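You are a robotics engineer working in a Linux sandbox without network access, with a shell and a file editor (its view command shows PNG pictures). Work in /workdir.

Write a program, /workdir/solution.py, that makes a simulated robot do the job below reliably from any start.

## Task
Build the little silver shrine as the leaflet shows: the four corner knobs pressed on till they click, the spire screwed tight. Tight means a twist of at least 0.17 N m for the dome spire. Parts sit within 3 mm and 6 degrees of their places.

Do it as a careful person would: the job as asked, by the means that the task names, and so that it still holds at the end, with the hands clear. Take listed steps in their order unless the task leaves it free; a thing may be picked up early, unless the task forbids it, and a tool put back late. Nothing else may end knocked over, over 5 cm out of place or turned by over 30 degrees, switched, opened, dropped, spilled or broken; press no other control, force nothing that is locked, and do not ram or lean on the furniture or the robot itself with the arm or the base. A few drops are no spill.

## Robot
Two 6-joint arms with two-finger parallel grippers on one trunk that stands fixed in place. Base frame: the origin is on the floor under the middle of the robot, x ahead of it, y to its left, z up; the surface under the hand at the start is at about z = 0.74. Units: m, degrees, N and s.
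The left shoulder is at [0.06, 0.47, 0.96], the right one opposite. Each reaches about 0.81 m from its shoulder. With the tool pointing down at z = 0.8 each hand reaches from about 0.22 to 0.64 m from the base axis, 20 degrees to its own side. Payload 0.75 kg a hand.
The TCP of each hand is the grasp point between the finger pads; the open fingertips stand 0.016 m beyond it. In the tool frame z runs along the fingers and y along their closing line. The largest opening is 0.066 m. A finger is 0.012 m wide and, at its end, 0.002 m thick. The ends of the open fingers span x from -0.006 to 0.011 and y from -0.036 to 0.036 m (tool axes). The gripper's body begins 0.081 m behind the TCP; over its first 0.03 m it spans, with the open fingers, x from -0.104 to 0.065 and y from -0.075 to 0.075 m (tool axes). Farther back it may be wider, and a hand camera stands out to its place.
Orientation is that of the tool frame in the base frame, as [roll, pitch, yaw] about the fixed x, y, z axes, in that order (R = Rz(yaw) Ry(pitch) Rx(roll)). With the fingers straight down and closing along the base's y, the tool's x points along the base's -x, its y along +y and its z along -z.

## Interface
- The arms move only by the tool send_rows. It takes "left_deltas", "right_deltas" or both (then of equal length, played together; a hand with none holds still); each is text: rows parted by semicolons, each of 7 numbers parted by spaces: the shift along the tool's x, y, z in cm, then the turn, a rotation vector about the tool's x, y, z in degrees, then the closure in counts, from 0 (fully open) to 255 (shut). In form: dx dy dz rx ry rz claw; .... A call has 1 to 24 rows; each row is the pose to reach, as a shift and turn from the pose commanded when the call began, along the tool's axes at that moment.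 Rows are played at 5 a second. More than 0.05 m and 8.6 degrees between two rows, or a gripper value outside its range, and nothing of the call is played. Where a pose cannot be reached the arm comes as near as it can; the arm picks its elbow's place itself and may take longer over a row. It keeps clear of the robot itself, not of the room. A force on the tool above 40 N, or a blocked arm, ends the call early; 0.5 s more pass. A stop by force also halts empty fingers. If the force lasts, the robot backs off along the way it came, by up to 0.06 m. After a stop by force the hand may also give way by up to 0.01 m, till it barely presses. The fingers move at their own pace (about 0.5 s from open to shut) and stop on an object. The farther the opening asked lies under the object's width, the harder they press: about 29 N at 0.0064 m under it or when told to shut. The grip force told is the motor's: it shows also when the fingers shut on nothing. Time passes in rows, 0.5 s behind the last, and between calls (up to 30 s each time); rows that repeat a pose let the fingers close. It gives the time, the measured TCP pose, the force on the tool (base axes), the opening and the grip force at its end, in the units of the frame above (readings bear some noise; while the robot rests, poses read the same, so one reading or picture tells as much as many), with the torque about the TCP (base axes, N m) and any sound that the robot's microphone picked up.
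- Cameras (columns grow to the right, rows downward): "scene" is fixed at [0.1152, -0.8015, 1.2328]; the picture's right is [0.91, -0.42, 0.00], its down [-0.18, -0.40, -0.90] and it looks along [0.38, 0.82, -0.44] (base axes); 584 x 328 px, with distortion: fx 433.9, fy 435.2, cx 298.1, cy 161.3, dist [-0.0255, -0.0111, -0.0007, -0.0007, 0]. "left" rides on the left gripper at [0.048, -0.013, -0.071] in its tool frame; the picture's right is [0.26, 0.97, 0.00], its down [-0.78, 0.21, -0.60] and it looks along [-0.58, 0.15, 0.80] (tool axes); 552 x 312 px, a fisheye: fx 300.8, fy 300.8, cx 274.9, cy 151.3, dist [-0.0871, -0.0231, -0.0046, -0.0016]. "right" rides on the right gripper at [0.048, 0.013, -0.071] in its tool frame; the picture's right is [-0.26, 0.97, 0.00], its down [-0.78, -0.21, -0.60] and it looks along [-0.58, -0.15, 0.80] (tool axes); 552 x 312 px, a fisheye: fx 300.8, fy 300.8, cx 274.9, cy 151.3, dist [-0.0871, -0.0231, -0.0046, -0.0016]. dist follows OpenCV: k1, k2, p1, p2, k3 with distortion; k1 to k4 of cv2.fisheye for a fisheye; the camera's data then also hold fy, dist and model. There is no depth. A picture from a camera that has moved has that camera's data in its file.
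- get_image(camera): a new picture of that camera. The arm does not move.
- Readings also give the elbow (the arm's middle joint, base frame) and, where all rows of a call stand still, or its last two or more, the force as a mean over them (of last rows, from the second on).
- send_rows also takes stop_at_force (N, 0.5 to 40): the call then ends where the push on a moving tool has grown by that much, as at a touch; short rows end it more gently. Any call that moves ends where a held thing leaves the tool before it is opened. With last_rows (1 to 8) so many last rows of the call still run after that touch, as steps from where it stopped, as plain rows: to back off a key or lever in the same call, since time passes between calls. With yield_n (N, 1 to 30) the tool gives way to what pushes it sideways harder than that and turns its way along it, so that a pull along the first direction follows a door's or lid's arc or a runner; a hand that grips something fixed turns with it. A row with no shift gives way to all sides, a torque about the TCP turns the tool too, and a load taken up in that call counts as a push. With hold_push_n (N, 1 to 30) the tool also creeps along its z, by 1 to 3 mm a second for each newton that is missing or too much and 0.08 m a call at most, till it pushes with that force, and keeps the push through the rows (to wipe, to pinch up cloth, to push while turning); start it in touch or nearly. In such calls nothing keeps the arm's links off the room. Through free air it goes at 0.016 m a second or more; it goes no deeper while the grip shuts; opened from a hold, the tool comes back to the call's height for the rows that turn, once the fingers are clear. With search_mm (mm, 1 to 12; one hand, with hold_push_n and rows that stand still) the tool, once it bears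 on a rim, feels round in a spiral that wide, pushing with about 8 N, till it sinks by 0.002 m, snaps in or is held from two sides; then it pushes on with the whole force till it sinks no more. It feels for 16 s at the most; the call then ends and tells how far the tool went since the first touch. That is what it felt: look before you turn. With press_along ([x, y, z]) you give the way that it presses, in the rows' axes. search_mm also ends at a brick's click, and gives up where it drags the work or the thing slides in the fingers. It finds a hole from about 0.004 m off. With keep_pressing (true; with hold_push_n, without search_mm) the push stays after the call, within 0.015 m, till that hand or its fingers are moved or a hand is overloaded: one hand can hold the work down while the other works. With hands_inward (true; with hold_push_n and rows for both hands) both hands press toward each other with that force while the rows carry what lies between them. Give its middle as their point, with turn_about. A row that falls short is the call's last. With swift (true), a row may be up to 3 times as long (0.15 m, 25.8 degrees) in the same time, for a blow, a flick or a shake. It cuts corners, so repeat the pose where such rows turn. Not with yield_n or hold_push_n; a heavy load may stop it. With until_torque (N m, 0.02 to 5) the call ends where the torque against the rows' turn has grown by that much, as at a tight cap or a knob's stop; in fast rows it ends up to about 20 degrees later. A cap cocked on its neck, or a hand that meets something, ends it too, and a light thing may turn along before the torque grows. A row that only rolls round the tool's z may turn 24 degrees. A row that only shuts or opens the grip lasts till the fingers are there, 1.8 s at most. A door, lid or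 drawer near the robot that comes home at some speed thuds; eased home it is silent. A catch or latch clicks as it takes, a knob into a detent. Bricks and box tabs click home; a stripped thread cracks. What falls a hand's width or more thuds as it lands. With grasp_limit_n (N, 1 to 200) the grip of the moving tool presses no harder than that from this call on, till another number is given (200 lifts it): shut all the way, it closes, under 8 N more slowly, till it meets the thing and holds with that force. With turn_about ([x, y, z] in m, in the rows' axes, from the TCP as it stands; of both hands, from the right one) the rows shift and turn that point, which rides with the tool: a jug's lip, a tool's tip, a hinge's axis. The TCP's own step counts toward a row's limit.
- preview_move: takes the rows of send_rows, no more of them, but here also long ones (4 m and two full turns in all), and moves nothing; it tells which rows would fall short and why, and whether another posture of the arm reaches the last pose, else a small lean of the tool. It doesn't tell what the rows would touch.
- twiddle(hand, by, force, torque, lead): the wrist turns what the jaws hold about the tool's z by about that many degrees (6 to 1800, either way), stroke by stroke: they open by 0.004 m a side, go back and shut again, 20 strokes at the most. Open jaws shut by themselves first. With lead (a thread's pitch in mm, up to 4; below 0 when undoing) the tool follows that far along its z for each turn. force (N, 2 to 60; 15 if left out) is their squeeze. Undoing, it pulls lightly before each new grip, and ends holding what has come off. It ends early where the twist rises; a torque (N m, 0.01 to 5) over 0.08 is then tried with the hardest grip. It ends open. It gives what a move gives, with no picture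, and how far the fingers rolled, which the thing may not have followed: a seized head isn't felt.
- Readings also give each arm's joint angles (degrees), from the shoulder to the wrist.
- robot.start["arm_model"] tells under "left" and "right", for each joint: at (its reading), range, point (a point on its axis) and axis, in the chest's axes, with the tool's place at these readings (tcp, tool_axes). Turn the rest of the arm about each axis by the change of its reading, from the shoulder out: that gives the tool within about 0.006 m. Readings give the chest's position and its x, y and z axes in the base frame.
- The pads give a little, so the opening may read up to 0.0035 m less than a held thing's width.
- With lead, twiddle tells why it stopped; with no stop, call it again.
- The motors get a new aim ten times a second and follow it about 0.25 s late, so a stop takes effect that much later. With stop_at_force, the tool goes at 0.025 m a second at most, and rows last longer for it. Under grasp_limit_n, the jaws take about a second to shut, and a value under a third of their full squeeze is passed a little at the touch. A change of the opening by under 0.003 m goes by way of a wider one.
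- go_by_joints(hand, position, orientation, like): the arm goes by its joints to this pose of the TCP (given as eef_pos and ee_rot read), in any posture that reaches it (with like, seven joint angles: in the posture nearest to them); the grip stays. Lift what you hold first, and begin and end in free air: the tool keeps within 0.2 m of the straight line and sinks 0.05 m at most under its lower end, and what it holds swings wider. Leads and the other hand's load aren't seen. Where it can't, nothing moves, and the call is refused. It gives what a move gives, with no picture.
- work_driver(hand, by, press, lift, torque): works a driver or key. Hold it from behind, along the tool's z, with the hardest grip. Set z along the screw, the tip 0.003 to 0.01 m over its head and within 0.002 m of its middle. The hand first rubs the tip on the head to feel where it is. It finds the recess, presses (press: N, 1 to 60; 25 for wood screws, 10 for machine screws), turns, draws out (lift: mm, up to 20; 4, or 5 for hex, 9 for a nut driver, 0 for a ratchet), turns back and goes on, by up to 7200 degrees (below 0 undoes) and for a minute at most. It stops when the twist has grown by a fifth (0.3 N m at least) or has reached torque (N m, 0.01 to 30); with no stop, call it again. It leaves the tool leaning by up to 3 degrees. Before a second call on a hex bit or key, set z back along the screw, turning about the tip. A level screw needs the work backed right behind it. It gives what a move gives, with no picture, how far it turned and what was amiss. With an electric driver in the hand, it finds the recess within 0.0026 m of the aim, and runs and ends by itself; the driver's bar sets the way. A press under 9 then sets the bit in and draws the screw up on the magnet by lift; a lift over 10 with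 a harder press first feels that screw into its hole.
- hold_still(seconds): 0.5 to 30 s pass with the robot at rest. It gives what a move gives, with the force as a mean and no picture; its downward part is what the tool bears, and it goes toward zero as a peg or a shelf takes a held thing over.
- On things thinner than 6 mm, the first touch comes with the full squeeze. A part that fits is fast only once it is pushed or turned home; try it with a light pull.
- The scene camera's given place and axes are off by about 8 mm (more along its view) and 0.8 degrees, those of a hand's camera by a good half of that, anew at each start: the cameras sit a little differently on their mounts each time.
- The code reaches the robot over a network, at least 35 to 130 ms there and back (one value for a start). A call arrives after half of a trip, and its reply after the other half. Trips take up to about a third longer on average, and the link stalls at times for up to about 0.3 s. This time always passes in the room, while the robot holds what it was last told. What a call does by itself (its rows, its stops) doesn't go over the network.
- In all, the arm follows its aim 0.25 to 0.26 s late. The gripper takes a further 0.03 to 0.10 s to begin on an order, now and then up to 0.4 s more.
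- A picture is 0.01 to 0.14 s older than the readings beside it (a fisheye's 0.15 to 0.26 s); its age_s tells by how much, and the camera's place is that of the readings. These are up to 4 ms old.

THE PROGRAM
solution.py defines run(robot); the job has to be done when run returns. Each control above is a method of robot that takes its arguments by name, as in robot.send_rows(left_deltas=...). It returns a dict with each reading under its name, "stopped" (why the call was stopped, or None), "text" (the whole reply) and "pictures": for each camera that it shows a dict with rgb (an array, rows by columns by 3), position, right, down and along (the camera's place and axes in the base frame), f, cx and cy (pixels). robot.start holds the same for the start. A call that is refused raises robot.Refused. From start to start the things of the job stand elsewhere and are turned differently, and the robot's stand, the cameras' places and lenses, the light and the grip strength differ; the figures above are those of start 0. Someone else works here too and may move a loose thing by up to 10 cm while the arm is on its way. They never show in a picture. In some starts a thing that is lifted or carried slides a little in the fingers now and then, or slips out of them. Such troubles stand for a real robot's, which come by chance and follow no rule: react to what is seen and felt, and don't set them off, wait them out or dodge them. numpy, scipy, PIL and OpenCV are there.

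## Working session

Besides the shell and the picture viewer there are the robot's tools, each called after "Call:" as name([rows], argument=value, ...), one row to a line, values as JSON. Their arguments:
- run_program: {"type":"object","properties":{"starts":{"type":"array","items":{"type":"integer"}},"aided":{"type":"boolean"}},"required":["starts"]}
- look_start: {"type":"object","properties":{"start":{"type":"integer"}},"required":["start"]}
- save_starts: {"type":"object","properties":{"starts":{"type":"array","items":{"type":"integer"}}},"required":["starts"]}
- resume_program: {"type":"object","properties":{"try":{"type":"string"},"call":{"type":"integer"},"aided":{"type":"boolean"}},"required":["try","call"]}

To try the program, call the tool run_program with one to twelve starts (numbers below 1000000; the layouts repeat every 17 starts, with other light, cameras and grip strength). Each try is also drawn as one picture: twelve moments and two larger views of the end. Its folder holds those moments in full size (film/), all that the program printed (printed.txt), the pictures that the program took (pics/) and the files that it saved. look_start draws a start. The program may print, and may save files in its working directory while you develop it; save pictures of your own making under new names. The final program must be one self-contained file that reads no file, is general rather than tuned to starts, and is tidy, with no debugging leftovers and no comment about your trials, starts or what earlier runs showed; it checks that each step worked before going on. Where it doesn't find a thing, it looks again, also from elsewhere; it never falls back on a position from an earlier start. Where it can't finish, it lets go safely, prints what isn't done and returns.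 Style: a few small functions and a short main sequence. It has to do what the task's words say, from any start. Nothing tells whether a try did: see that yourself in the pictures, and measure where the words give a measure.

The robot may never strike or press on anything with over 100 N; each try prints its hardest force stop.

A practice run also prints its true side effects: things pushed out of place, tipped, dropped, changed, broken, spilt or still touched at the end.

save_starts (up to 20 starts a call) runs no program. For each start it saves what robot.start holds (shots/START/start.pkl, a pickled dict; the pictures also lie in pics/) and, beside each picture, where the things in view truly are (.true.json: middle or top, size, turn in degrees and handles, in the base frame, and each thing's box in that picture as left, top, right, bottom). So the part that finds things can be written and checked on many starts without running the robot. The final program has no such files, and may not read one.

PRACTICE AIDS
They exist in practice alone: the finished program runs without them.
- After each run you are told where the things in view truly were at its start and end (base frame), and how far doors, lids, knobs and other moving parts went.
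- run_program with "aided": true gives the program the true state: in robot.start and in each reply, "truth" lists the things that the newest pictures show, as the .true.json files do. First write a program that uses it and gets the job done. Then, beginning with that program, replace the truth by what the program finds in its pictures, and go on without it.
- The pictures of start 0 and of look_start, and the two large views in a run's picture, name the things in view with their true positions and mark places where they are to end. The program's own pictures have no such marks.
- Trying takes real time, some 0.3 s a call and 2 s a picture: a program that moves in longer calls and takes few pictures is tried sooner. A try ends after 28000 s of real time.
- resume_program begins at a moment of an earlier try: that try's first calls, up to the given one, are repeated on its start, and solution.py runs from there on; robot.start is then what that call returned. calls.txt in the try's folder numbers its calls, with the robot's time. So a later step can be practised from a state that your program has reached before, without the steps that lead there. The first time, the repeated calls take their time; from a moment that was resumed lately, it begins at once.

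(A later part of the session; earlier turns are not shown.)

View /workdir/runs/002_start1/pics/000_scene.png

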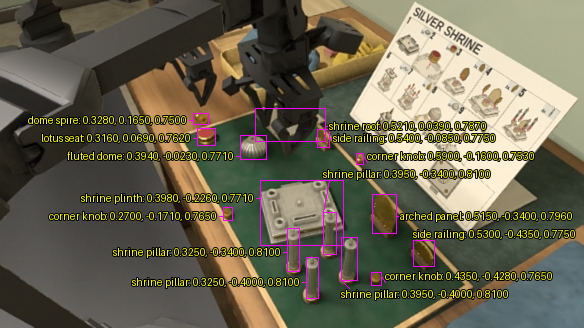

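```bash
cd /workdir; cat > tab.py <<'E'
import json,pickle
for s in range(17):
    th={}
    for c in ['scene','left','right']:
        for t in json.load(open(f'shots/{s}/pics/000_{c}.true.json'))['things']:
            th[(t['name'],tuple(t['centre']))]=t
    d=pickle.load(open(f'shots/{s}/start.pkl','rb'))
    print('START',s,d['left_eef_pos'],d['right_eef_pos'],d['pictures']['scene']['position'],d['pictures']['scene']['along'],len(th))
    for k,t in sorted(th.items()):
        ex={a:b for a,b in t.items() if a not in('name','centre','size','yaw','tilt','foot_top_z','box')}
        print('  ',t['name'],t['centre'],t['size'],t['yaw'],t['tilt'],t['foot_top_z'],ex)
E
python3 tab.py
```

```text
START 0 [0.354, 0.0087, 0.9951] [0.4185, -0.4129, 1.0759] [ 0.1152 -0.8015  1.2328] [ 0.377   0.8153 -0.4395] 16
   arched panel [0.565, -0.29, 0.796] [0.058, 0.004, 0.087] -90.0 0 [0.753, 0.84] {}
   corner knob [0.411, -0.315, 0.765] [0.016, 0.016, 0.027] -46.0 0 [0.752, 0.779] {}
   corner knob [0.439, -0.383, 0.765] [0.016, 0.016, 0.027] 126.0 0 [0.752, 0.779] {}
   corner knob [0.477, -0.357, 0.765] [0.016, 0.016, 0.027] -80.0 0 [0.752, 0.779] {}
   corner knob [0.596, -0.282, 0.765] [0.016, 0.016, 0.027] -18.0 0 [0.752, 0.779] {}
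   dome spire [0.443, -0.042, 0.777] [0.025, 0.025, 0.05] -155.0 0 [0.752, 0.802] {}
   fluted dome [0.314, 0.109, 0.771] [0.055, 0.055, 0.038] -149.0 0 [0.752, 0.79] {}
   lotus seat [0.438, 0.074, 0.762] [0.042, 0.042, 0.02] -141.0 0 [0.752, 0.772] {}
   shrine pillar [0.375, -0.35, 0.81] [0.019, 0.019, 0.114] -90.0 0 [0.753, 0.867] {}
   shrine pillar [0.375, -0.29, 0.81] [0.019, 0.019, 0.114] -90.0 0 [0.753, 0.867] {}
   shrine pillar [0.445, -0.35, 0.81] [0.019, 0.019, 0.114] -90.0 0 [0.753, 0.867] {}
   shrine pillar [0.445, -0.29, 0.81] [0.019, 0.019, 0.114] -90.0 0 [0.753, 0.867] {}
   shrine plinth [0.388, -0.174, 0.771] [0.14, 0.138, 0.038] 116.0 0 [0.752, 0.79] {}
   shrine roof [0.577, 0.077, 0.787] [0.132, 0.112, 0.069] -91.0 0 [0.752, 0.821] {}
   side railing [0.58, -0.385, 0.775] [0.044, 0.004, 0.045] -90.0 0 [0.753, 0.798] {}
   side railing [0.59, -0.035, 0.775] [0.044, 0.004, 0.045] -90.0 0 [0.753, 0.798] {}
START 1 [0.2871, -0.0341, 0.9682] [0.3252, -0.3101, 1.0424] [ 0.1279 -0.7264  1.4203] [ 0.3485  0.6347 -0.6897] 16
   arched panel [0.515, -0.34, 0.796] [0.058, 0.004, 0.087] -90.0 0 [0.753, 0.84] {}
   corner knob [0.27, -0.171, 0.765] [0.016, 0.016, 0.027] 171.0 0 [0.752, 0.779] {}
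   corner knob [0.435, -0.428, 0.765] [0.016, 0.016, 0.027] 27.0 0 [0.752, 0.779] {}
   corner knob [0.541, -0.304, 0.765] [0.016, 0.016, 0.027] -85.0 0 [0.752, 0.779] {}
   corner knob [0.59, -0.16, 0.753] [0.016, 0.016, 0.027] 54.0 0 [0.74, 0.767] {}
   dome spire [0.328, 0.165, 0.75] [0.025, 0.025, 0.05] -167.0 98 [0.731, 0.769] {}
   fluted dome [0.394, -0.023, 0.771] [0.055, 0.055, 0.038] -32.0 0 [0.752, 0.79] {}
   lotus seat [0.316, 0.069, 0.762] [0.042, 0.042, 0.02] 178.0 0 [0.752, 0.772] {}
   shrine pillar [0.325, -0.4, 0.81] [0.019, 0.019, 0.114] -90.0 0 [0.753, 0.867] {}
   shrine pillar [0.325, -0.34, 0.81] [0.019, 0.019, 0.114] -90.0 0 [0.753, 0.867] {}
   shrine pillar [0.395, -0.4, 0.81] [0.019, 0.019, 0.114] -90.0 0 [0.753, 0.867] {}
   shrine pillar [0.395, -0.34, 0.81] [0.019, 0.019, 0.114] -90.0 0 [0.753, 0.867] {}
   shrine plinth [0.398, -0.226, 0.771] [0.14, 0.138, 0.038] 165.0 0 [0.752, 0.79] {}
   shrine roof [0.521, 0.039, 0.787] [0.132, 0.112, 0.069] 4.0 0 [0.752, 0.821] {}
   side railing [0.53, -0.435, 0.775] [0.044, 0.004, 0.045] -90.0 0 [0.753, 0.798] {}
   side railing [0.54, -0.085, 0.775] [0.044, 0.004, 0.045] -90.0 0 [0.753, 0.798] {}
START 2 [0.3541, -0.0057, 0.9675] [0.3556, -0.2989, 1.0457] [ 0.142  -0.9938  1.599 ] [ 0.271   0.7233 -0.6352] 16
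   arched panel [0.565, -0.29, 0.796] [0.058, 0.004, 0.087] -90.0 0 [0.753, 0.84] {}
   corner knob [0.334, -0.199, 0.765] [0.016, 0.016, 0.027] -122.0 0 [0.752, 0.779] {}
   corner knob [0.375, -0.251, 0.765] [0.016, 0.016, 0.027] 16.0 0 [0.752, 0.779] {}
   corner knob [0.496, -0.271, 0.765] [0.016, 0.016, 0.027] -27.0 0 [0.752, 0.779] {}
   corner knob [0.638, -0.304, 0.753] [0.016, 0.016, 0.027] 18.0 0 [0.74, 0.767] {}
   dome spire [0.439, 0.221, 0.75] [0.025, 0.025, 0.05] 144.0 99 [0.733, 0.768] {}
   fluted dome [0.328, 0.182, 0.767] [0.055, 0.055, 0.038] 1.0 25 [0.738, 0.796] {}
   lotus seat [0.318, -0.263, 0.762] [0.042, 0.042, 0.02] 103.0 0 [0.752, 0.772] {}
   shrine pillar [0.375, -0.35, 0.81] [0.019, 0.019, 0.114] -90.0 0 [0.753, 0.867] {}
   shrine pillar [0.375, -0.29, 0.81] [0.019, 0.019, 0.114] -90.0 0 [0.753, 0.867] {}
   shrine pillar [0.445, -0.35, 0.81] [0.019, 0.019, 0.114] -90.0 0 [0.753, 0.867] {}
   shrine pillar [0.445, -0.29, 0.81] [0.019, 0.019, 0.114] -90.0 0 [0.753, 0.867] {}
   shrine plinth [0.436, -0.15, 0.771] [0.14, 0.138, 0.038] -90.0 0 [0.752, 0.79] {}
   shrine roof [0.487, 0.021, 0.787] [0.132, 0.112, 0.069] -31.0 0 [0.752, 0.821] {}
   side railing [0.58, -0.385, 0.775] [0.044, 0.004, 0.045] -90.0 0 [0.753, 0.798] {}
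   side railing [0.59, -0.035, 0.775] [0.044, 0.004, 0.045] -90.0 0 [0.753, 0.798] {}
START 3 [0.3537, -0.0023, 0.9668] [0.361, -0.2725, 1.0416] [ 0.3204 -0.7297  1.5457] [ 0.099   0.5921 -0.7998] 16
   arched panel [0.565, -0.29, 0.796] [0.058, 0.004, 0.087] -90.0 0 [0.753, 0.84] {}
   corner knob [0.322, -0.216, 0.765] [0.016, 0.016, 0.027] 2.0 0 [0.752, 0.779] {}
   corner knob [0.333, -0.142, 0.765] [0.016, 0.016, 0.027] -161.0 0 [0.752, 0.779] {}
   corner knob [0.386, -0.519, 0.753] [0.016, 0.016, 0.027] -135.0 0 [0.74, 0.767] {}
   corner knob [0.641, -0.403, 0.753] [0.016, 0.016, 0.027] -148.0 0 [0.74, 0.767] {}
   dome spire [0.486, -0.031, 0.777] [0.025, 0.025, 0.05] -18.0 0 [0.752, 0.802] {}
   fluted dome [0.295, 0.092, 0.768] [0.055, 0.055, 0.038] 85.0 29 [0.737, 0.799] {}
   lotus seat [0.523, -0.265, 0.762] [0.042, 0.042, 0.02] 20.0 0 [0.752, 0.772] {}
   shrine pillar [0.375, -0.35, 0.81] [0.019, 0.019, 0.114] -90.0 0 [0.753, 0.867] {}
   shrine pillar [0.375, -0.29, 0.81] [0.019, 0.019, 0.114] -90.0 0 [0.753, 0.867] {}
   shrine pillar [0.445, -0.35, 0.81] [0.019, 0.019, 0.114] -90.0 0 [0.753, 0.867] {}
   shrine pillar [0.445, -0.29, 0.81] [0.019, 0.019, 0.114] -90.0 0 [0.753, 0.867] {}
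   shrine plinth [0.436, -0.15, 0.771] [0.14, 0.138, 0.038] -90.0 0 [0.752, 0.79] {}
   shrine roof [0.566, 0.075, 0.787] [0.132, 0.112, 0.069] 78.0 0 [0.752, 0.821] {}
   side railing [0.58, -0.385, 0.775] [0.044, 0.004, 0.045] -90.0 0 [0.753, 0.798] {}
   side railing [0.59, -0.035, 0.775] [0.044, 0.004, 0.045] -90.0 0 [0.753, 0.798] {}
START 4 [0.2901, -0.0108, 1.0425] [0.3076, -0.3396, 1.1027] [-0.0417 -1.0344  1.6413] [ 0.3797  0.6308 -0.6767] 16
   arched panel [0.515, -0.34, 0.796] [0.058, 0.004, 0.087] -90.0 0 [0.753, 0.84] {}
   corner knob [0.354, -0.201, 0.765] [0.016, 0.016, 0.027] -71.0 0 [0.752, 0.779] {}
   corner knob [0.364, -0.539, 0.748] [0.016, 0.016, 0.027] -180.0 86 [0.736, 0.76] {}
   corner knob [0.499, -0.27, 0.765] [0.016, 0.016, 0.027] -44.0 0 [0.752, 0.779] {}
   corner knob [0.585, -0.42, 0.753] [0.016, 0.016, 0.027] 41.0 0 [0.74, 0.767] {}
   dome spire [0.313, 0.14, 0.765] [0.025, 0.025, 0.05] 103.0 0 [0.74, 0.79] {}
   fluted dome [0.347, 0.072, 0.771] [0.055, 0.055, 0.038] 117.0 0 [0.752, 0.79] {}
   lotus seat [0.275, -0.176, 0.762] [0.042, 0.042, 0.02] -151.0 0 [0.752, 0.772] {}
   shrine pillar [0.325, -0.4, 0.81] [0.019, 0.019, 0.114] -90.0 0 [0.753, 0.867] {}
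   shrine pillar [0.325, -0.34, 0.81] [0.019, 0.019, 0.114] -90.0 0 [0.753, 0.867] {}
   shrine pillar [0.395, -0.4, 0.81] [0.019, 0.019, 0.114] -90.0 0 [0.753, 0.867] {}
   shrine pillar [0.395, -0.34, 0.81] [0.019, 0.019, 0.114] -90.0 0 [0.753, 0.867] {}
   shrine plinth [0.452, -0.143, 0.771] [0.14, 0.138, 0.038] -90.0 0 [0.752, 0.79] {}
   shrine roof [0.475, 0.035, 0.787] [0.132, 0.112, 0.069] -90.0 0 [0.752, 0.821] {}
   side railing [0.53, -0.435, 0.775] [0.044, 0.004, 0.045] -90.0 0 [0.753, 0.798] {}
   side railing [0.54, -0.085, 0.775] [0.044, 0.004, 0.045] -90.0 0 [0.753, 0.798] {}
START 5 [0.2891, -0.0175, 0.9694] [0.2999, -0.3314, 1.0853] [-0.3036 -0.8198  2.2408] [ 0.3739  0.4337 -0.8198] 16
   arched panel [0.515, -0.29, 0.796] [0.058, 0.004, 0.087] -90.0 0 [0.753, 0.84] {}
   corner knob [0.263, -0.235, 0.765] [0.016, 0.016, 0.027] 2.0 0 [0.752, 0.779] {}
   corner knob [0.265, -0.318, 0.765] [0.016, 0.016, 0.027] -105.0 0 [0.752, 0.779] {}
   corner knob [0.325, -0.483, 0.753] [0.016, 0.016, 0.027] 19.0 0 [0.74, 0.767] {}
   corner knob [0.592, -0.349, 0.748] [0.016, 0.016, 0.027] 110.0 86 [0.736, 0.76] {}
   dome spire [0.278, -0.083, 0.777] [0.025, 0.025, 0.05] 40.0 0 [0.752, 0.802] {}
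   fluted dome [0.316, 0.034, 0.771] [0.055, 0.055, 0.038] 170.0 0 [0.752, 0.79] {}
   lotus seat [0.582, -0.179, 0.759] [0.042, 0.042, 0.02] 178.0 35 [0.739, 0.78] {}
   shrine pillar [0.325, -0.35, 0.81] [0.019, 0.019, 0.114] -90.0 0 [0.753, 0.867] {}
   shrine pillar [0.325, -0.29, 0.81] [0.019, 0.019, 0.114] -90.0 0 [0.753, 0.867] {}
   shrine pillar [0.395, -0.35, 0.81] [0.019, 0.019, 0.114] -90.0 0 [0.753, 0.867] {}
   shrine pillar [0.395, -0.29, 0.81] [0.019, 0.019, 0.114] -90.0 0 [0.753, 0.867] {}
   shrine plinth [0.391, -0.183, 0.771] [0.14, 0.138, 0.038] 2.0 0 [0.752, 0.79] {}
   shrine roof [0.344, 0.192, 0.784] [0.132, 0.112, 0.069] -52.0 7 [0.74, 0.829] {}
   side railing [0.53, -0.385, 0.775] [0.044, 0.004, 0.045] -90.0 0 [0.753, 0.798] {}
   side railing [0.54, -0.035, 0.775] [0.044, 0.004, 0.045] -90.0 0 [0.753, 0.798] {}
START 6 [0.3503, 0.0508, 0.9698] [0.3525, -0.28, 1.021] [0.1938 0.3398 1.5868] [ 0.251  -0.575  -0.7787] 16
   arched panel [0.615, -0.29, 0.796] [0.058, 0.004, 0.087] -90.0 0 [0.753, 0.84] {}
   corner knob [0.336, -0.276, 0.753] [0.016, 0.016, 0.027] -101.0 0 [0.74, 0.767] {}
   corner knob [0.343, -0.23, 0.753] [0.016, 0.016, 0.027] 53.0 0 [0.74, 0.767] {}
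   corner knob [0.39, -0.38, 0.765] [0.016, 0.016, 0.027] 4.0 0 [0.752, 0.779] {}
   corner knob [0.653, -0.29, 0.765] [0.016, 0.016, 0.027] -117.0 0 [0.752, 0.779] {}
   dome spire [0.44, 0.045, 0.777] [0.025, 0.025, 0.05] 32.0 0 [0.752, 0.802] {}
   fluted dome [0.378, 0.065, 0.771] [0.055, 0.055, 0.038] 0.0 0 [0.752, 0.79] {}
   lotus seat [0.545, -0.337, 0.762] [0.042, 0.042, 0.02] -175.0 0 [0.752, 0.772] {}
   shrine pillar [0.425, -0.35, 0.81] [0.019, 0.019, 0.114] -90.0 0 [0.753, 0.867] {}
   shrine pillar [0.425, -0.29, 0.81] [0.019, 0.019, 0.114] -90.0 0 [0.753, 0.867] {}
   shrine pillar [0.495, -0.35, 0.81] [0.019, 0.019, 0.114] -90.0 0 [0.753, 0.867] {}
   shrine pillar [0.495, -0.29, 0.81] [0.019, 0.019, 0.114] -90.0 0 [0.753, 0.867] {}
   shrine plinth [0.538, -0.12, 0.771] [0.14, 0.138, 0.038] -173.0 0 [0.752, 0.79] {}
   shrine roof [0.575, 0.085, 0.787] [0.132, 0.112, 0.069] -90.0 0 [0.752, 0.821] {}
   side railing [0.63, -0.385, 0.775] [0.044, 0.004, 0.045] -90.0 0 [0.753, 0.798] {}
   side railing [0.64, -0.035, 0.775] [0.044, 0.004, 0.045] -90.0 0 [0.753, 0.798] {}
START 7 [0.354, 0.0004, 0.968] [0.3228, -0.4815, 0.9941] [0.0498 0.2403 1.6439] [ 0.34   -0.4537 -0.8237] 16
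   arched panel [0.565, -0.34, 0.796] [0.058, 0.004, 0.087] -90.0 0 [0.753, 0.84] {}
   corner knob [0.285, -0.411, 0.748] [0.016, 0.016, 0.027] -93.0 86 [0.736, 0.76] {}
   corner knob [0.47, -0.535, 0.753] [0.016, 0.016, 0.027] -59.0 0 [0.74, 0.767] {}
   corner knob [0.502, -0.37, 0.765] [0.016, 0.016, 0.027] -61.0 0 [0.752, 0.779] {}
   corner knob [0.509, -0.439, 0.765] [0.016, 0.016, 0.027] -97.0 0 [0.752, 0.779] {}
   dome spire [0.336, 0.025, 0.777] [0.025, 0.025, 0.05] -18.0 0 [0.752, 0.802] {}
   fluted dome [0.569, -0.231, 0.771] [0.055, 0.055, 0.038] 67.0 0 [0.752, 0.79] {}
   lotus seat [0.336, -0.055, 0.762] [0.042, 0.042, 0.02] -70.0 0 [0.752, 0.772] {}
   shrine pillar [0.375, -0.4, 0.81] [0.019, 0.019, 0.114] -90.0 0 [0.753, 0.867] {}
   shrine pillar [0.375, -0.34, 0.81] [0.019, 0.019, 0.114] -90.0 0 [0.753, 0.867] {}
   shrine pillar [0.445, -0.4, 0.81] [0.019, 0.019, 0.114] -90.0 0 [0.753, 0.867] {}
   shrine pillar [0.445, -0.34, 0.81] [0.019, 0.019, 0.114] -90.0 0 [0.753, 0.867] {}
   shrine plinth [0.371, -0.235, 0.771] [0.14, 0.138, 0.038] 12.0 0 [0.752, 0.79] {}
   shrine roof [0.395, 0.147, 0.784] [0.132, 0.112, 0.069] -41.0 6 [0.74, 0.828] {}
   side railing [0.58, -0.435, 0.775] [0.044, 0.004, 0.045] -90.0 0 [0.753, 0.798] {}
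   side railing [0.59, -0.085, 0.775] [0.044, 0.004, 0.045] -90.0 0 [0.753, 0.798] {}
START 8 [0.3538, 0.0062, 0.9684] [0.3159, -0.3258, 0.9993] [0.2398 0.1293 1.7013] [ 0.231  -0.2701 -0.9347] 16
   arched panel [0.515, -0.29, 0.796] [0.058, 0.004, 0.087] -90.0 0 [0.753, 0.84] {}
   corner knob [0.266, -0.439, 0.765] [0.016, 0.016, 0.027] -119.0 0 [0.752, 0.779] {}
   corner knob [0.486, -0.24, 0.765] [0.016, 0.016, 0.027] -83.0 0 [0.752, 0.779] {}
   corner knob [0.57, -0.395, 0.765] [0.016, 0.016, 0.027] 85.0 0 [0.752, 0.779] {}
   corner knob [0.573, -0.14, 0.765] [0.016, 0.016, 0.027] 52.0 0 [0.752, 0.779] {}
   dome spire [0.572, 0.063, 0.777] [0.025, 0.025, 0.05] 88.0 0 [0.752, 0.802] {}
   fluted dome [0.265, 0.134, 0.771] [0.055, 0.055, 0.038] -109.0 0 [0.752, 0.79] {}
   lotus seat [0.5, -0.181, 0.762] [0.042, 0.042, 0.02] -78.0 0 [0.752, 0.772] {}
   shrine pillar [0.325, -0.35, 0.81] [0.019, 0.019, 0.114] -90.0 0 [0.753, 0.867] {}
   shrine pillar [0.325, -0.29, 0.81] [0.019, 0.019, 0.114] -90.0 0 [0.753, 0.867] {}
   shrine pillar [0.395, -0.35, 0.81] [0.019, 0.019, 0.114] -90.0 0 [0.753, 0.867] {}
   shrine pillar [0.395, -0.29, 0.81] [0.019, 0.019, 0.114] -90.0 0 [0.753, 0.867] {}
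   shrine plinth [0.386, -0.15, 0.771] [0.14, 0.138, 0.038] -90.0 0 [0.752, 0.79] {}
   shrine roof [0.454, 0.062, 0.787] [0.132, 0.112, 0.069] -4.0 0 [0.752, 0.821] {}
   side railing [0.53, -0.385, 0.775] [0.044, 0.004, 0.045] -90.0 0 [0.753, 0.798] {}
   side railing [0.54, -0.035, 0.775] [0.044, 0.004, 0.045] -90.0 0 [0.753, 0.798] {}
START 9 [0.3536, 0.0244, 1.0126] [0.3264, -0.348, 1.0269] [-0.1993  0.4682  1.8334] [ 0.4417 -0.5172 -0.7331] 16
   arched panel [0.515, -0.29, 0.796] [0.058, 0.004, 0.087] -90.0 0 [0.753, 0.84] {}
   corner knob [0.287, -0.202, 0.765] [0.016, 0.016, 0.027] 100.0 0 [0.752, 0.779] {}
   corner knob [0.31, -0.255, 0.765] [0.016, 0.016, 0.027] -94.0 0 [0.752, 0.779] {}
   corner knob [0.358, -0.325, 0.765] [0.016, 0.016, 0.027] -87.0 0 [0.752, 0.779] {}
   corner knob [0.446, -0.299, 0.765] [0.016, 0.016, 0.027] 108.0 0 [0.752, 0.779] {}
   dome spire [0.274, -0.096, 0.777] [0.025, 0.025, 0.05] -14.0 0 [0.752, 0.802] {}
   fluted dome [0.29, 0.01, 0.771] [0.055, 0.055, 0.038] 41.0 0 [0.752, 0.79] {}
   lotus seat [0.378, 0.123, 0.762] [0.042, 0.042, 0.02] 80.0 0 [0.752, 0.772] {}
   shrine pillar [0.325, -0.35, 0.81] [0.019, 0.019, 0.114] -90.0 0 [0.753, 0.867] {}
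   shrine pillar [0.325, -0.29, 0.81] [0.019, 0.019, 0.114] -90.0 0 [0.753, 0.867] {}
   shrine pillar [0.395, -0.35, 0.81] [0.019, 0.019, 0.114] -90.0 0 [0.753, 0.867] {}
   shrine pillar [0.395, -0.29, 0.81] [0.019, 0.019, 0.114] -90.0 0 [0.753, 0.867] {}
   shrine plinth [0.44, -0.087, 0.771] [0.14, 0.138, 0.038] -169.0 0 [0.752, 0.79] {}
   shrine roof [0.475, 0.085, 0.787] [0.132, 0.112, 0.069] -90.0 0 [0.752, 0.821] {}
   side railing [0.53, -0.385, 0.775] [0.044, 0.004, 0.045] -90.0 0 [0.753, 0.798] {}
   side railing [0.54, -0.035, 0.775] [0.044, 0.004, 0.045] -90.0 0 [0.753, 0.798] {}
START 10 [0.3537, -0.0055, 0.9681] [0.3531, -0.4429, 1.0388] [ 0.2239 -0.8099  1.4385] [ 0.1629  0.6752 -0.7195] 16
   arched panel [0.515, -0.29, 0.796] [0.058, 0.004, 0.087] -90.0 0 [0.753, 0.84] {}
   corner knob [0.397, -0.406, 0.765] [0.016, 0.016, 0.027] 102.0 0 [0.752, 0.779] {}
   corner knob [0.424, -0.51, 0.753] [0.016, 0.016, 0.027] 178.0 0 [0.74, 0.767] {}
   corner knob [0.441, -0.437, 0.765] [0.016, 0.016, 0.027] -117.0 0 [0.752, 0.779] {}
   corner knob [0.464, -0.141, 0.765] [0.016, 0.016, 0.027] 173.0 0 [0.752, 0.779] {}
   dome spire [0.298, -0.065, 0.777] [0.025, 0.025, 0.05] 69.0 0 [0.752, 0.802] {}
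   fluted dome [0.389, -0.028, 0.771] [0.055, 0.055, 0.038] 169.0 0 [0.752, 0.79] {}
   lotus seat [0.57, -0.203, 0.762] [0.042, 0.042, 0.02] -160.0 0 [0.752, 0.772] {}
   shrine pillar [0.325, -0.35, 0.81] [0.019, 0.019, 0.114] -90.0 0 [0.753, 0.867] {}
   shrine pillar [0.325, -0.29, 0.81] [0.019, 0.019, 0.114] -90.0 0 [0.753, 0.867] {}
   shrine pillar [0.395, -0.35, 0.81] [0.019, 0.019, 0.114] -90.0 0 [0.753, 0.867] {}
   shrine pillar [0.395, -0.29, 0.81] [0.019, 0.019, 0.114] -90.0 0 [0.753, 0.867] {}
   shrine plinth [0.349, -0.182, 0.771] [0.14, 0.138, 0.038] 102.0 0 [0.752, 0.79] {}
   shrine roof [0.356, 0.094, 0.787] [0.132, 0.112, 0.069] -17.0 0 [0.752, 0.821] {}
   side railing [0.53, -0.385, 0.775] [0.044, 0.004, 0.045] -90.0 0 [0.753, 0.798] {}
   side railing [0.54, -0.035, 0.775] [0.044, 0.004, 0.045] -90.0 0 [0.753, 0.798] {}
START 11 [0.2887, -0.0236, 0.9972] [0.3514, -0.3274, 0.9931] [ 0.1491 -0.7588  1.354 ] [ 0.2969  0.7061 -0.6428] 16
   arched panel [0.515, -0.29, 0.796] [0.058, 0.004, 0.087] -90.0 0 [0.753, 0.84] {}
   corner knob [0.272, -0.325, 0.765] [0.016, 0.016, 0.027] -160.0 0 [0.752, 0.779] {}
   corner knob [0.292, -0.383, 0.765] [0.016, 0.016, 0.027] -58.0 0 [0.752, 0.779] {}
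   corner knob [0.456, -0.391, 0.765] [0.016, 0.016, 0.027] -23.0 0 [0.752, 0.779] {}
   corner knob [0.467, -0.28, 0.765] [0.016, 0.016, 0.027] -135.0 0 [0.752, 0.779] {}
   dome spire [0.26, -0.126, 0.777] [0.025, 0.025, 0.05] 115.0 0 [0.752, 0.802] {}
   fluted dome [0.279, 0.2, 0.759] [0.055, 0.055, 0.038] -167.0 0 [0.74, 0.778] {}
   lotus seat [0.402, -0.024, 0.762] [0.042, 0.042, 0.02] 177.0 0 [0.752, 0.772] {}
   shrine pillar [0.325, -0.35, 0.81] [0.019, 0.019, 0.114] -90.0 0 [0.753, 0.867] {}
   shrine pillar [0.325, -0.29, 0.81] [0.019, 0.019, 0.114] -90.0 0 [0.753, 0.867] {}
   shrine pillar [0.395, -0.35, 0.81] [0.019, 0.019, 0.114] -90.0 0 [0.753, 0.867] {}
   shrine pillar [0.395, -0.29, 0.81] [0.019, 0.019, 0.114] -90.0 0 [0.753, 0.867] {}
   shrine plinth [0.382, -0.146, 0.771] [0.14, 0.138, 0.038] -173.0 0 [0.752, 0.79] {}
   shrine roof [0.532, 0.079, 0.787] [0.132, 0.112, 0.069] -3.0 0 [0.752, 0.821] {}
   side railing [0.53, -0.385, 0.775] [0.044, 0.004, 0.045] -90.0 0 [0.753, 0.798] {}
   side railing [0.54, -0.035, 0.775] [0.044, 0.004, 0.045] -90.0 0 [0.753, 0.798] {}
START 12 [0.3535, 0.0127, 0.9691] [0.388, -0.3264, 1.0065] [0.3129 0.0117 1.7785] [ 0.1006 -0.1672 -0.9808] 16
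   arched panel [0.565, -0.29, 0.796] [0.058, 0.004, 0.087] -90.0 0 [0.753, 0.84] {}
   corner knob [0.296, -0.238, 0.753] [0.016, 0.016, 0.027] -47.0 0 [0.74, 0.767] {}
   corner knob [0.351, -0.255, 0.765] [0.016, 0.016, 0.027] -119.0 0 [0.752, 0.779] {}
   corner knob [0.359, -0.516, 0.753] [0.016, 0.016, 0.027] 164.0 0 [0.74, 0.767] {}
   corner knob [0.605, -0.243, 0.765] [0.016, 0.016, 0.027] 104.0 0 [0.752, 0.779] {}
   dome spire [0.332, 0.123, 0.777] [0.025, 0.025, 0.05] 159.0 0 [0.752, 0.802] {}
   fluted dome [0.439, 0.208, 0.759] [0.055, 0.055, 0.038] 62.0 0 [0.74, 0.778] {}
   lotus seat [0.412, -0.022, 0.762] [0.042, 0.042, 0.02] -7.0 0 [0.752, 0.772] {}
   shrine pillar [0.375, -0.35, 0.81] [0.019, 0.019, 0.114] -90.0 0 [0.753, 0.867] {}
   shrine pillar [0.375, -0.29, 0.81] [0.019, 0.019, 0.114] -90.0 0 [0.753, 0.867] {}
   shrine pillar [0.445, -0.35, 0.81] [0.019, 0.019, 0.114] -90.0 0 [0.753, 0.867] {}
   shrine pillar [0.445, -0.29, 0.81] [0.019, 0.019, 0.114] -90.0 0 [0.753, 0.867] {}
   shrine plinth [0.442, -0.147, 0.771] [0.14, 0.138, 0.038] -13.0 0 [0.752, 0.79] {}
   shrine roof [0.449, 0.082, 0.787] [0.132, 0.112, 0.069] 4.0 0 [0.752, 0.821] {}
   side railing [0.58, -0.385, 0.775] [0.044, 0.004, 0.045] -90.0 0 [0.753, 0.798] {}
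   side railing [0.59, -0.035, 0.775] [0.044, 0.004, 0.045] -90.0 0 [0.753, 0.798] {}
START 13 [0.354, -0.0094, 0.9687] [0.3799, -0.3858, 1.0111] [ 0.2012 -0.1849  1.7645] [ 0.2195  0.058  -0.9739] 16
   arched panel [0.515, -0.29, 0.796] [0.058, 0.004, 0.087] -90.0 0 [0.753, 0.84] {}
   corner knob [0.236, -0.442, 0.753] [0.016, 0.016, 0.027] 114.0 0 [0.74, 0.767] {}
   corner knob [0.297, -0.387, 0.765] [0.016, 0.016, 0.027] 38.0 0 [0.752, 0.779] {}
   corner knob [0.543, -0.262, 0.765] [0.016, 0.016, 0.027] -162.0 0 [0.752, 0.779] {}
   corner knob [0.545, -0.211, 0.765] [0.016, 0.016, 0.027] -84.0 0 [0.752, 0.779] {}
   dome spire [0.369, 0.097, 0.777] [0.025, 0.025, 0.05] 25.0 0 [0.752, 0.802] {}
   fluted dome [0.347, 0.195, 0.765] [0.055, 0.055, 0.038] 174.0 16 [0.738, 0.791] {}
   lotus seat [0.434, -0.02, 0.762] [0.042, 0.042, 0.02] 162.0 0 [0.752, 0.772] {}
   shrine pillar [0.325, -0.35, 0.81] [0.019, 0.019, 0.114] -90.0 0 [0.753, 0.867] {}
   shrine pillar [0.325, -0.29, 0.81] [0.019, 0.019, 0.114] -90.0 0 [0.753, 0.867] {}
   shrine pillar [0.395, -0.35, 0.81] [0.019, 0.019, 0.114] -90.0 0 [0.753, 0.867] {}
   shrine pillar [0.395, -0.29, 0.81] [0.019, 0.019, 0.114] -90.0 0 [0.753, 0.867] {}
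   shrine plinth [0.421, -0.166, 0.771] [0.14, 0.138, 0.038] 86.0 0 [0.752, 0.79] {}
   shrine roof [0.475, 0.085, 0.787] [0.132, 0.112, 0.069] -90.0 0 [0.752, 0.821] {}
   side railing [0.53, -0.385, 0.775] [0.044, 0.004, 0.045] -90.0 0 [0.753, 0.798] {}
   side railing [0.54, -0.035, 0.775] [0.044, 0.004, 0.045] -90.0 0 [0.753, 0.798] {}
START 14 [0.3534, 0.0226, 1.0076] [0.3632, -0.3486, 1.0325] [ 0.3383 -0.9018  1.3684] [ 0.1563  0.7899 -0.593 ] 16
   arched panel [0.565, -0.34, 0.796] [0.058, 0.004, 0.087] -90.0 0 [0.753, 0.84] {}
   corner knob [0.288, -0.43, 0.753] [0.016, 0.016, 0.027] 131.0 0 [0.74, 0.767] {}
   corner knob [0.324, -0.403, 0.765] [0.016, 0.016, 0.027] -18.0 0 [0.752, 0.779] {}
   corner knob [0.476, -0.358, 0.765] [0.016, 0.016, 0.027] 79.0 0 [0.752, 0.779] {}
   corner knob [0.652, -0.344, 0.747] [0.016, 0.016, 0.027] -4.0 104 [0.735, 0.759] {}
   dome spire [0.452, 0.191, 0.75] [0.025, 0.025, 0.05] 33.0 98 [0.729, 0.771] {}
   fluted dome [0.354, 0.155, 0.759] [0.055, 0.055, 0.038] -136.0 0 [0.74, 0.778] {}
   lotus seat [0.352, -0.253, 0.762] [0.042, 0.042, 0.02] -54.0 0 [0.752, 0.772] {}
   shrine pillar [0.375, -0.4, 0.81] [0.019, 0.019, 0.114] -90.0 0 [0.753, 0.867] {}
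   shrine pillar [0.375, -0.34, 0.81] [0.019, 0.019, 0.114] -90.0 0 [0.753, 0.867] {}
   shrine pillar [0.445, -0.4, 0.81] [0.019, 0.019, 0.114] -90.0 0 [0.753, 0.867] {}
   shrine pillar [0.445, -0.34, 0.81] [0.019, 0.019, 0.114] -90.0 0 [0.753, 0.867] {}
   shrine plinth [0.48, -0.18, 0.771] [0.14, 0.138, 0.038] -78.0 0 [0.752, 0.79] {}
   shrine roof [0.525, 0.035, 0.787] [0.132, 0.112, 0.069] -90.0 0 [0.752, 0.821] {}
   side railing [0.58, -0.435, 0.775] [0.044, 0.004, 0.045] -90.0 0 [0.753, 0.798] {}
   side railing [0.59, -0.085, 0.775] [0.044, 0.004, 0.045] -90.0 0 [0.753, 0.798] {}
START 15 [0.3528, 0.0312, 0.9691] [0.2876, -0.3425, 1.1015] [ 0.0844 -0.8322  1.3476] [ 0.4131  0.6912 -0.5929] 16
   arched panel [0.565, -0.34, 0.796] [0.058, 0.004, 0.087] -90.0 0 [0.753, 0.84] {}
   corner knob [0.313, -0.278, 0.765] [0.016, 0.016, 0.027] 49.0 0 [0.752, 0.779] {}
   corner knob [0.34, -0.351, 0.765] [0.016, 0.016, 0.027] 141.0 0 [0.752, 0.779] {}
   corner knob [0.424, -0.565, 0.753] [0.016, 0.016, 0.027] 96.0 0 [0.74, 0.767] {}
   corner knob [0.532, -0.411, 0.765] [0.016, 0.016, 0.027] 79.0 0 [0.752, 0.779] {}
   dome spire [0.418, 0.141, 0.765] [0.025, 0.025, 0.05] -145.0 0 [0.74, 0.79] {}
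   fluted dome [0.385, 0.005, 0.771] [0.055, 0.055, 0.038] -90.0 0 [0.752, 0.79] {}
   lotus seat [0.316, 0.04, 0.762] [0.042, 0.042, 0.02] -115.0 0 [0.752, 0.772] {}
   shrine pillar [0.375, -0.4, 0.81] [0.019, 0.019, 0.114] -90.0 0 [0.753, 0.867] {}
   shrine pillar [0.375, -0.34, 0.81] [0.019, 0.019, 0.114] -90.0 0 [0.753, 0.867] {}
   shrine pillar [0.445, -0.4, 0.81] [0.019, 0.019, 0.114] -90.0 0 [0.753, 0.867] {}
   shrine pillar [0.445, -0.34, 0.81] [0.019, 0.019, 0.114] -90.0 0 [0.753, 0.867] {}
   shrine plinth [0.536, -0.203, 0.771] [0.14, 0.138, 0.038] 13.0 0 [0.752, 0.79] {}
   shrine roof [0.5, -0.011, 0.787] [0.132, 0.112, 0.069] -80.0 0 [0.752, 0.821] {}
   side railing [0.58, -0.435, 0.775] [0.044, 0.004, 0.045] -90.0 0 [0.753, 0.798] {}
   side railing [0.59, -0.085, 0.775] [0.044, 0.004, 0.045] -90.0 0 [0.753, 0.798] {}
START 16 [0.2886, -0.0228, 0.9688] [0.364, -0.4725, 1.0504] [ 0.1972 -0.2148  1.7113] [ 0.2316 -0.0051 -0.9728] 16
   arched panel [0.565, -0.34, 0.796] [0.058, 0.004, 0.087] -90.0 0 [0.753, 0.84] {}
   corner knob [0.295, -0.401, 0.753] [0.016, 0.016, 0.027] 180.0 0 [0.74, 0.767] {}
   corner knob [0.521, -0.35, 0.765] [0.016, 0.016, 0.027] -109.0 0 [0.752, 0.779] {}
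   corner knob [0.528, -0.316, 0.765] [0.016, 0.016, 0.027] -100.0 0 [0.752, 0.779] {}
   corner knob [0.535, -0.24, 0.765] [0.016, 0.016, 0.027] -88.0 0 [0.752, 0.779] {}
   dome spire [0.291, 0.111, 0.765] [0.025, 0.025, 0.05] -178.0 0 [0.74, 0.79] {}
   fluted dome [0.411, -0.005, 0.771] [0.055, 0.055, 0.038] -177.0 0 [0.752, 0.79] {}
   lotus seat [0.298, -0.344, 0.759] [0.042, 0.042, 0.02] 2.0 37 [0.739, 0.78] {}
   shrine pillar [0.375, -0.4, 0.81] [0.019, 0.019, 0.114] -90.0 0 [0.753, 0.867] {}
   shrine pillar [0.375, -0.34, 0.81] [0.019, 0.019, 0.114] -90.0 0 [0.753, 0.867] {}
   shrine pillar [0.445, -0.4, 0.81] [0.019, 0.019, 0.114] -90.0 0 [0.753, 0.867] {}
   shrine pillar [0.445, -0.34, 0.81] [0.019, 0.019, 0.114] -90.0 0 [0.753, 0.867] {}
   shrine plinth [0.407, -0.162, 0.771] [0.14, 0.138, 0.038] 136.0 0 [0.752, 0.79] {}
   shrine roof [0.541, 0.027, 0.787] [0.132, 0.112, 0.069] 15.0 0 [0.752, 0.821] {}
   side railing [0.58, -0.435, 0.775] [0.044, 0.004, 0.045] -90.0 0 [0.753, 0.798] {}
   side railing [0.59, -0.085, 0.775] [0.044, 0.004, 0.045] -90.0 0 [0.753, 0.798] {}
```

```bash
cd /workdir; cat > mont.py <<'E'
import sys,cv2,numpy as np
# mont.py out cols scale files...
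out,cols,sc=sys.argv[1],int(sys.argv[2]),float(sys.argv[3])
ims=[cv2.imread(f) for f in sys.argv[4:]]
ims=[cv2.resize(i,None,fx=sc,fy=sc,interpolation=cv2.INTER_CUBIC) for i in ims]
h=max(i.shape[0] for i in ims);w=max(i.shape[1] for i in ims)
rows=(len(ims)+cols-1)//cols
M=np.zeros((rows*h,cols*w,3),np.uint8)
for k,i in enumerate(ims):
    cv2.putText(i,sys.argv[4+k][-28:],(3,12),0,0.4,(0,255,255),1)
    M[k//cols*h:k//cols*h+i.shape[0],k%cols*w:k%cols*w+i.shape[1]]=i
cv2.imwrite(out,M)
E
mkdir -p v; python3 mont.py v/a.png 3 1 shots/{0,1,2,3,4,5,6,7,8}/pics/000_scene.png;python3 mont.py v/b.png 3 1 shots/{9,10,11,12,13,14,15,16}/pics/000_scene.png
```

```text
(no output)
```

View /workdir/v/a.png

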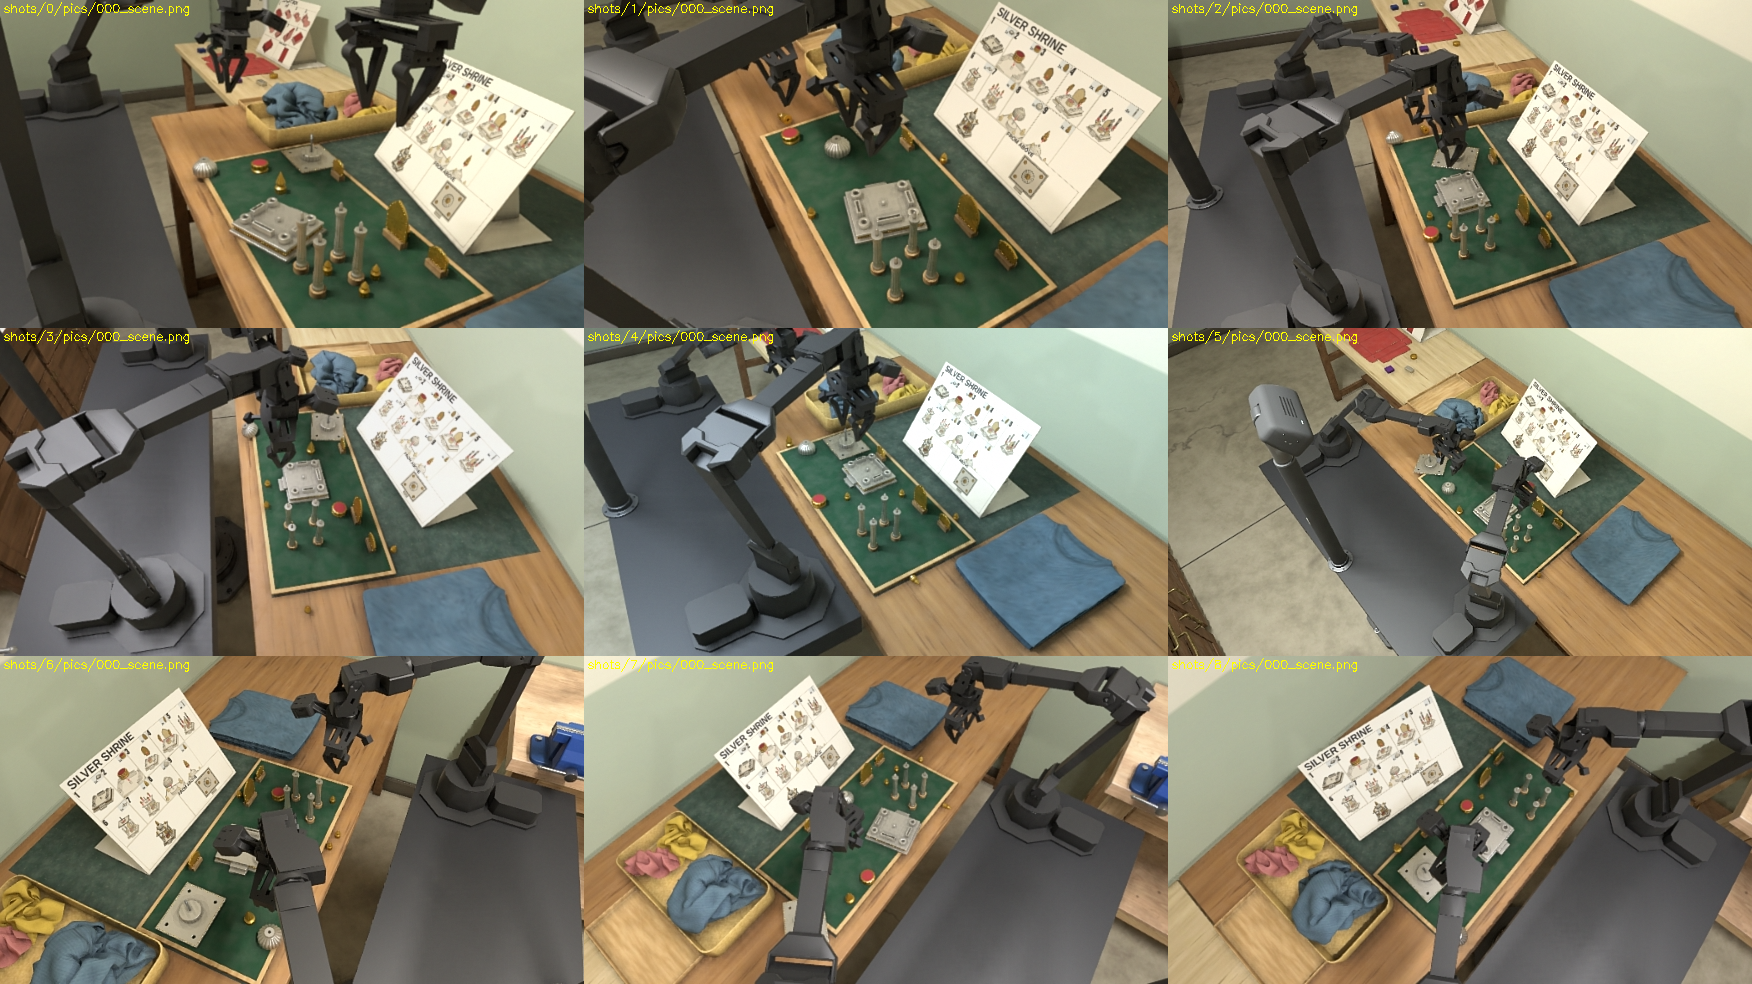

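View /workdir/v/b.png

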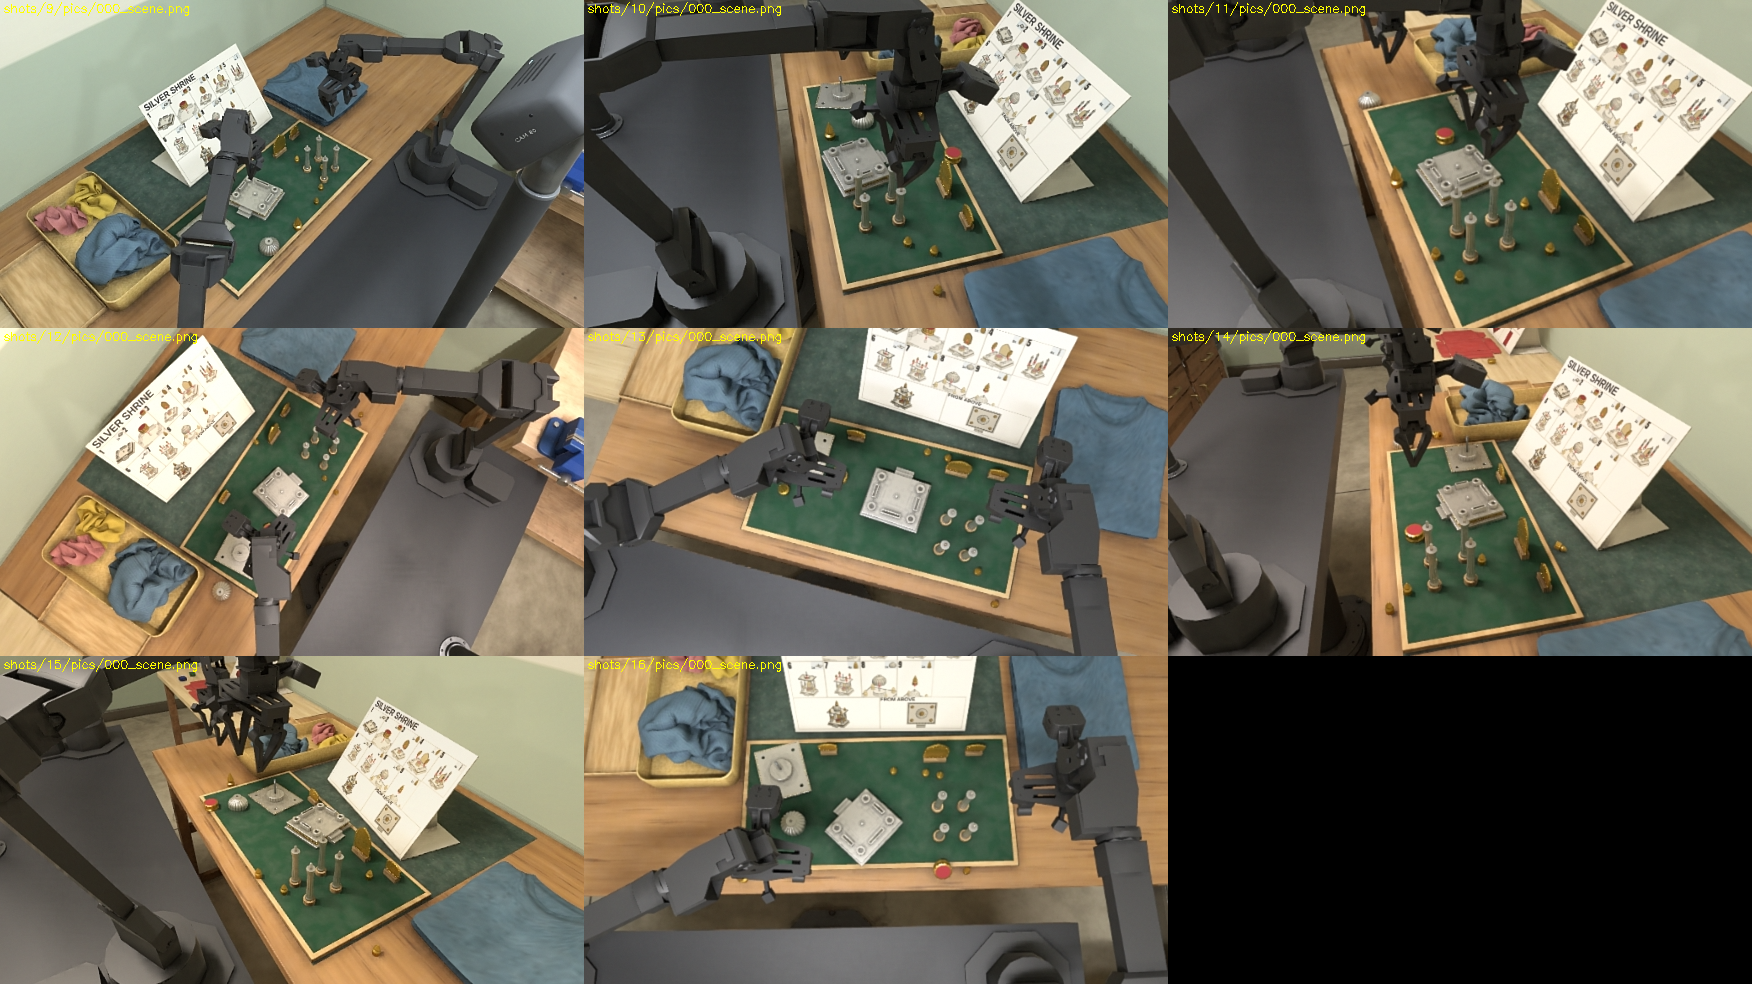

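```bash
cd /workdir; cat > lib0.py <<'E'
import numpy as np, pickle, time
from scipy.spatial.transform import Rotation as Rot
def R_of(rpy): return Rot.from_euler('xyz',rpy,degrees=True).as_matrix()
def down(yaw=0,tilt=0):
    return Rot.from_euler('z',yaw,degrees=True).as_matrix()@Rot.from_euler('y',-tilt,degrees=True).as_matrix()@np.diag([-1.,1,-1])
class Arm:
    def __init__(s,robot,side):
        s.r=robot;s.side=side;s.last=robot.start
        s.p=np.array(robot.start[side+'_eef_pos']);s.R=R_of(robot.start[side+'_ee_rot']);s.g=0
    def go(s,p,R=None,g=None,step=0.04,hold=0,**kw):
        p=np.array(p,float);R=s.R if R is None else R;g=s.g if g is None else g
        d=s.R.T@(p-s.p);rv=Rot.from_matrix(s.R.T@R).as_rotvec(degrees=True)
        n=int(max(1,np.ceil(np.linalg.norm(d)/step),np.ceil(np.linalg.norm(rv)/8)))
        if n+hold>24:
            s.go((p+s.p)/2,s.R@Rot.from_rotvec(rv/2,degrees=True).as_matrix(),g,step,**kw)
            return s.go(p,R,g,step,hold,**kw)
        rows=[list(d*100*min(1,k/n))+list(rv*min(1,k/n))+[g] for k in range(1,n+hold+1)]
        txt=';'.join(' '.join('%.4f'%v for v in r[:6])+' %d'%r[6] for r in rows)
        t=time.time()
        s.last=s.r.send_rows(**{s.side+'_deltas':txt},**kw)
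        s.p,s.R,s.g=p,R,g
        m=np.array(s.last[s.side+'_eef_pos']);Rm=R_of(s.last[s.side+'_ee_rot'])
        print(s.side,'go',p.round(4),'err mm',((m-p)*1000).round(1),'rot',Rot.from_matrix(Rm@R.T).as_rotvec(degrees=True).round(2),'F',s.last[s.side+'_contact_force'],s.last['stopped'],list(s.last.get('pictures',{})),'t',s.last['time_s'],'real %.1f'%(time.time()-t))
        return s.last
E
cat lib0.py > solution.py; cat >> solution.py <<'E'
def run(robot):
    print([a for a in dir(robot) if not a.startswith('_')])
    A=Arm(robot,'right');B=Arm(robot,'left')
    log=[]
    def pic(c):
        t=time.time();r=robot.get_image(camera=c);log.append(r);print('pic',len(log),c,time.time()-t,r.get('time_s'));return r
    r=B.go([0.3,0.3,1.05],down());print(r['text'])
    r=A.go([0.45,-0.15,1.05],down(0,30));print(r['text']);print(r.keys())
    r=pic('right');print(r['text']);print(r.keys())
    for p in [[0.55,-0.15,1.0],[0.6,-0.08,0.98],[0.6,-0.22,0.98],[0.6,-0.15,0.92],[0.58,-0.22,0.9],[0.58,-0.1,0.9]]:
        A.go(p,down(8,25));pic('right')
    pic('scene')
    for p in [[0.43,-0.15,0.92],[0.43,-0.15,0.85],[0.46,-0.15,0.83]]:
        A.go(p,down(0,0));pic('right')
    pickle.dump(log,open('log.pkl','wb'))
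E
```

```text
(no output)
```

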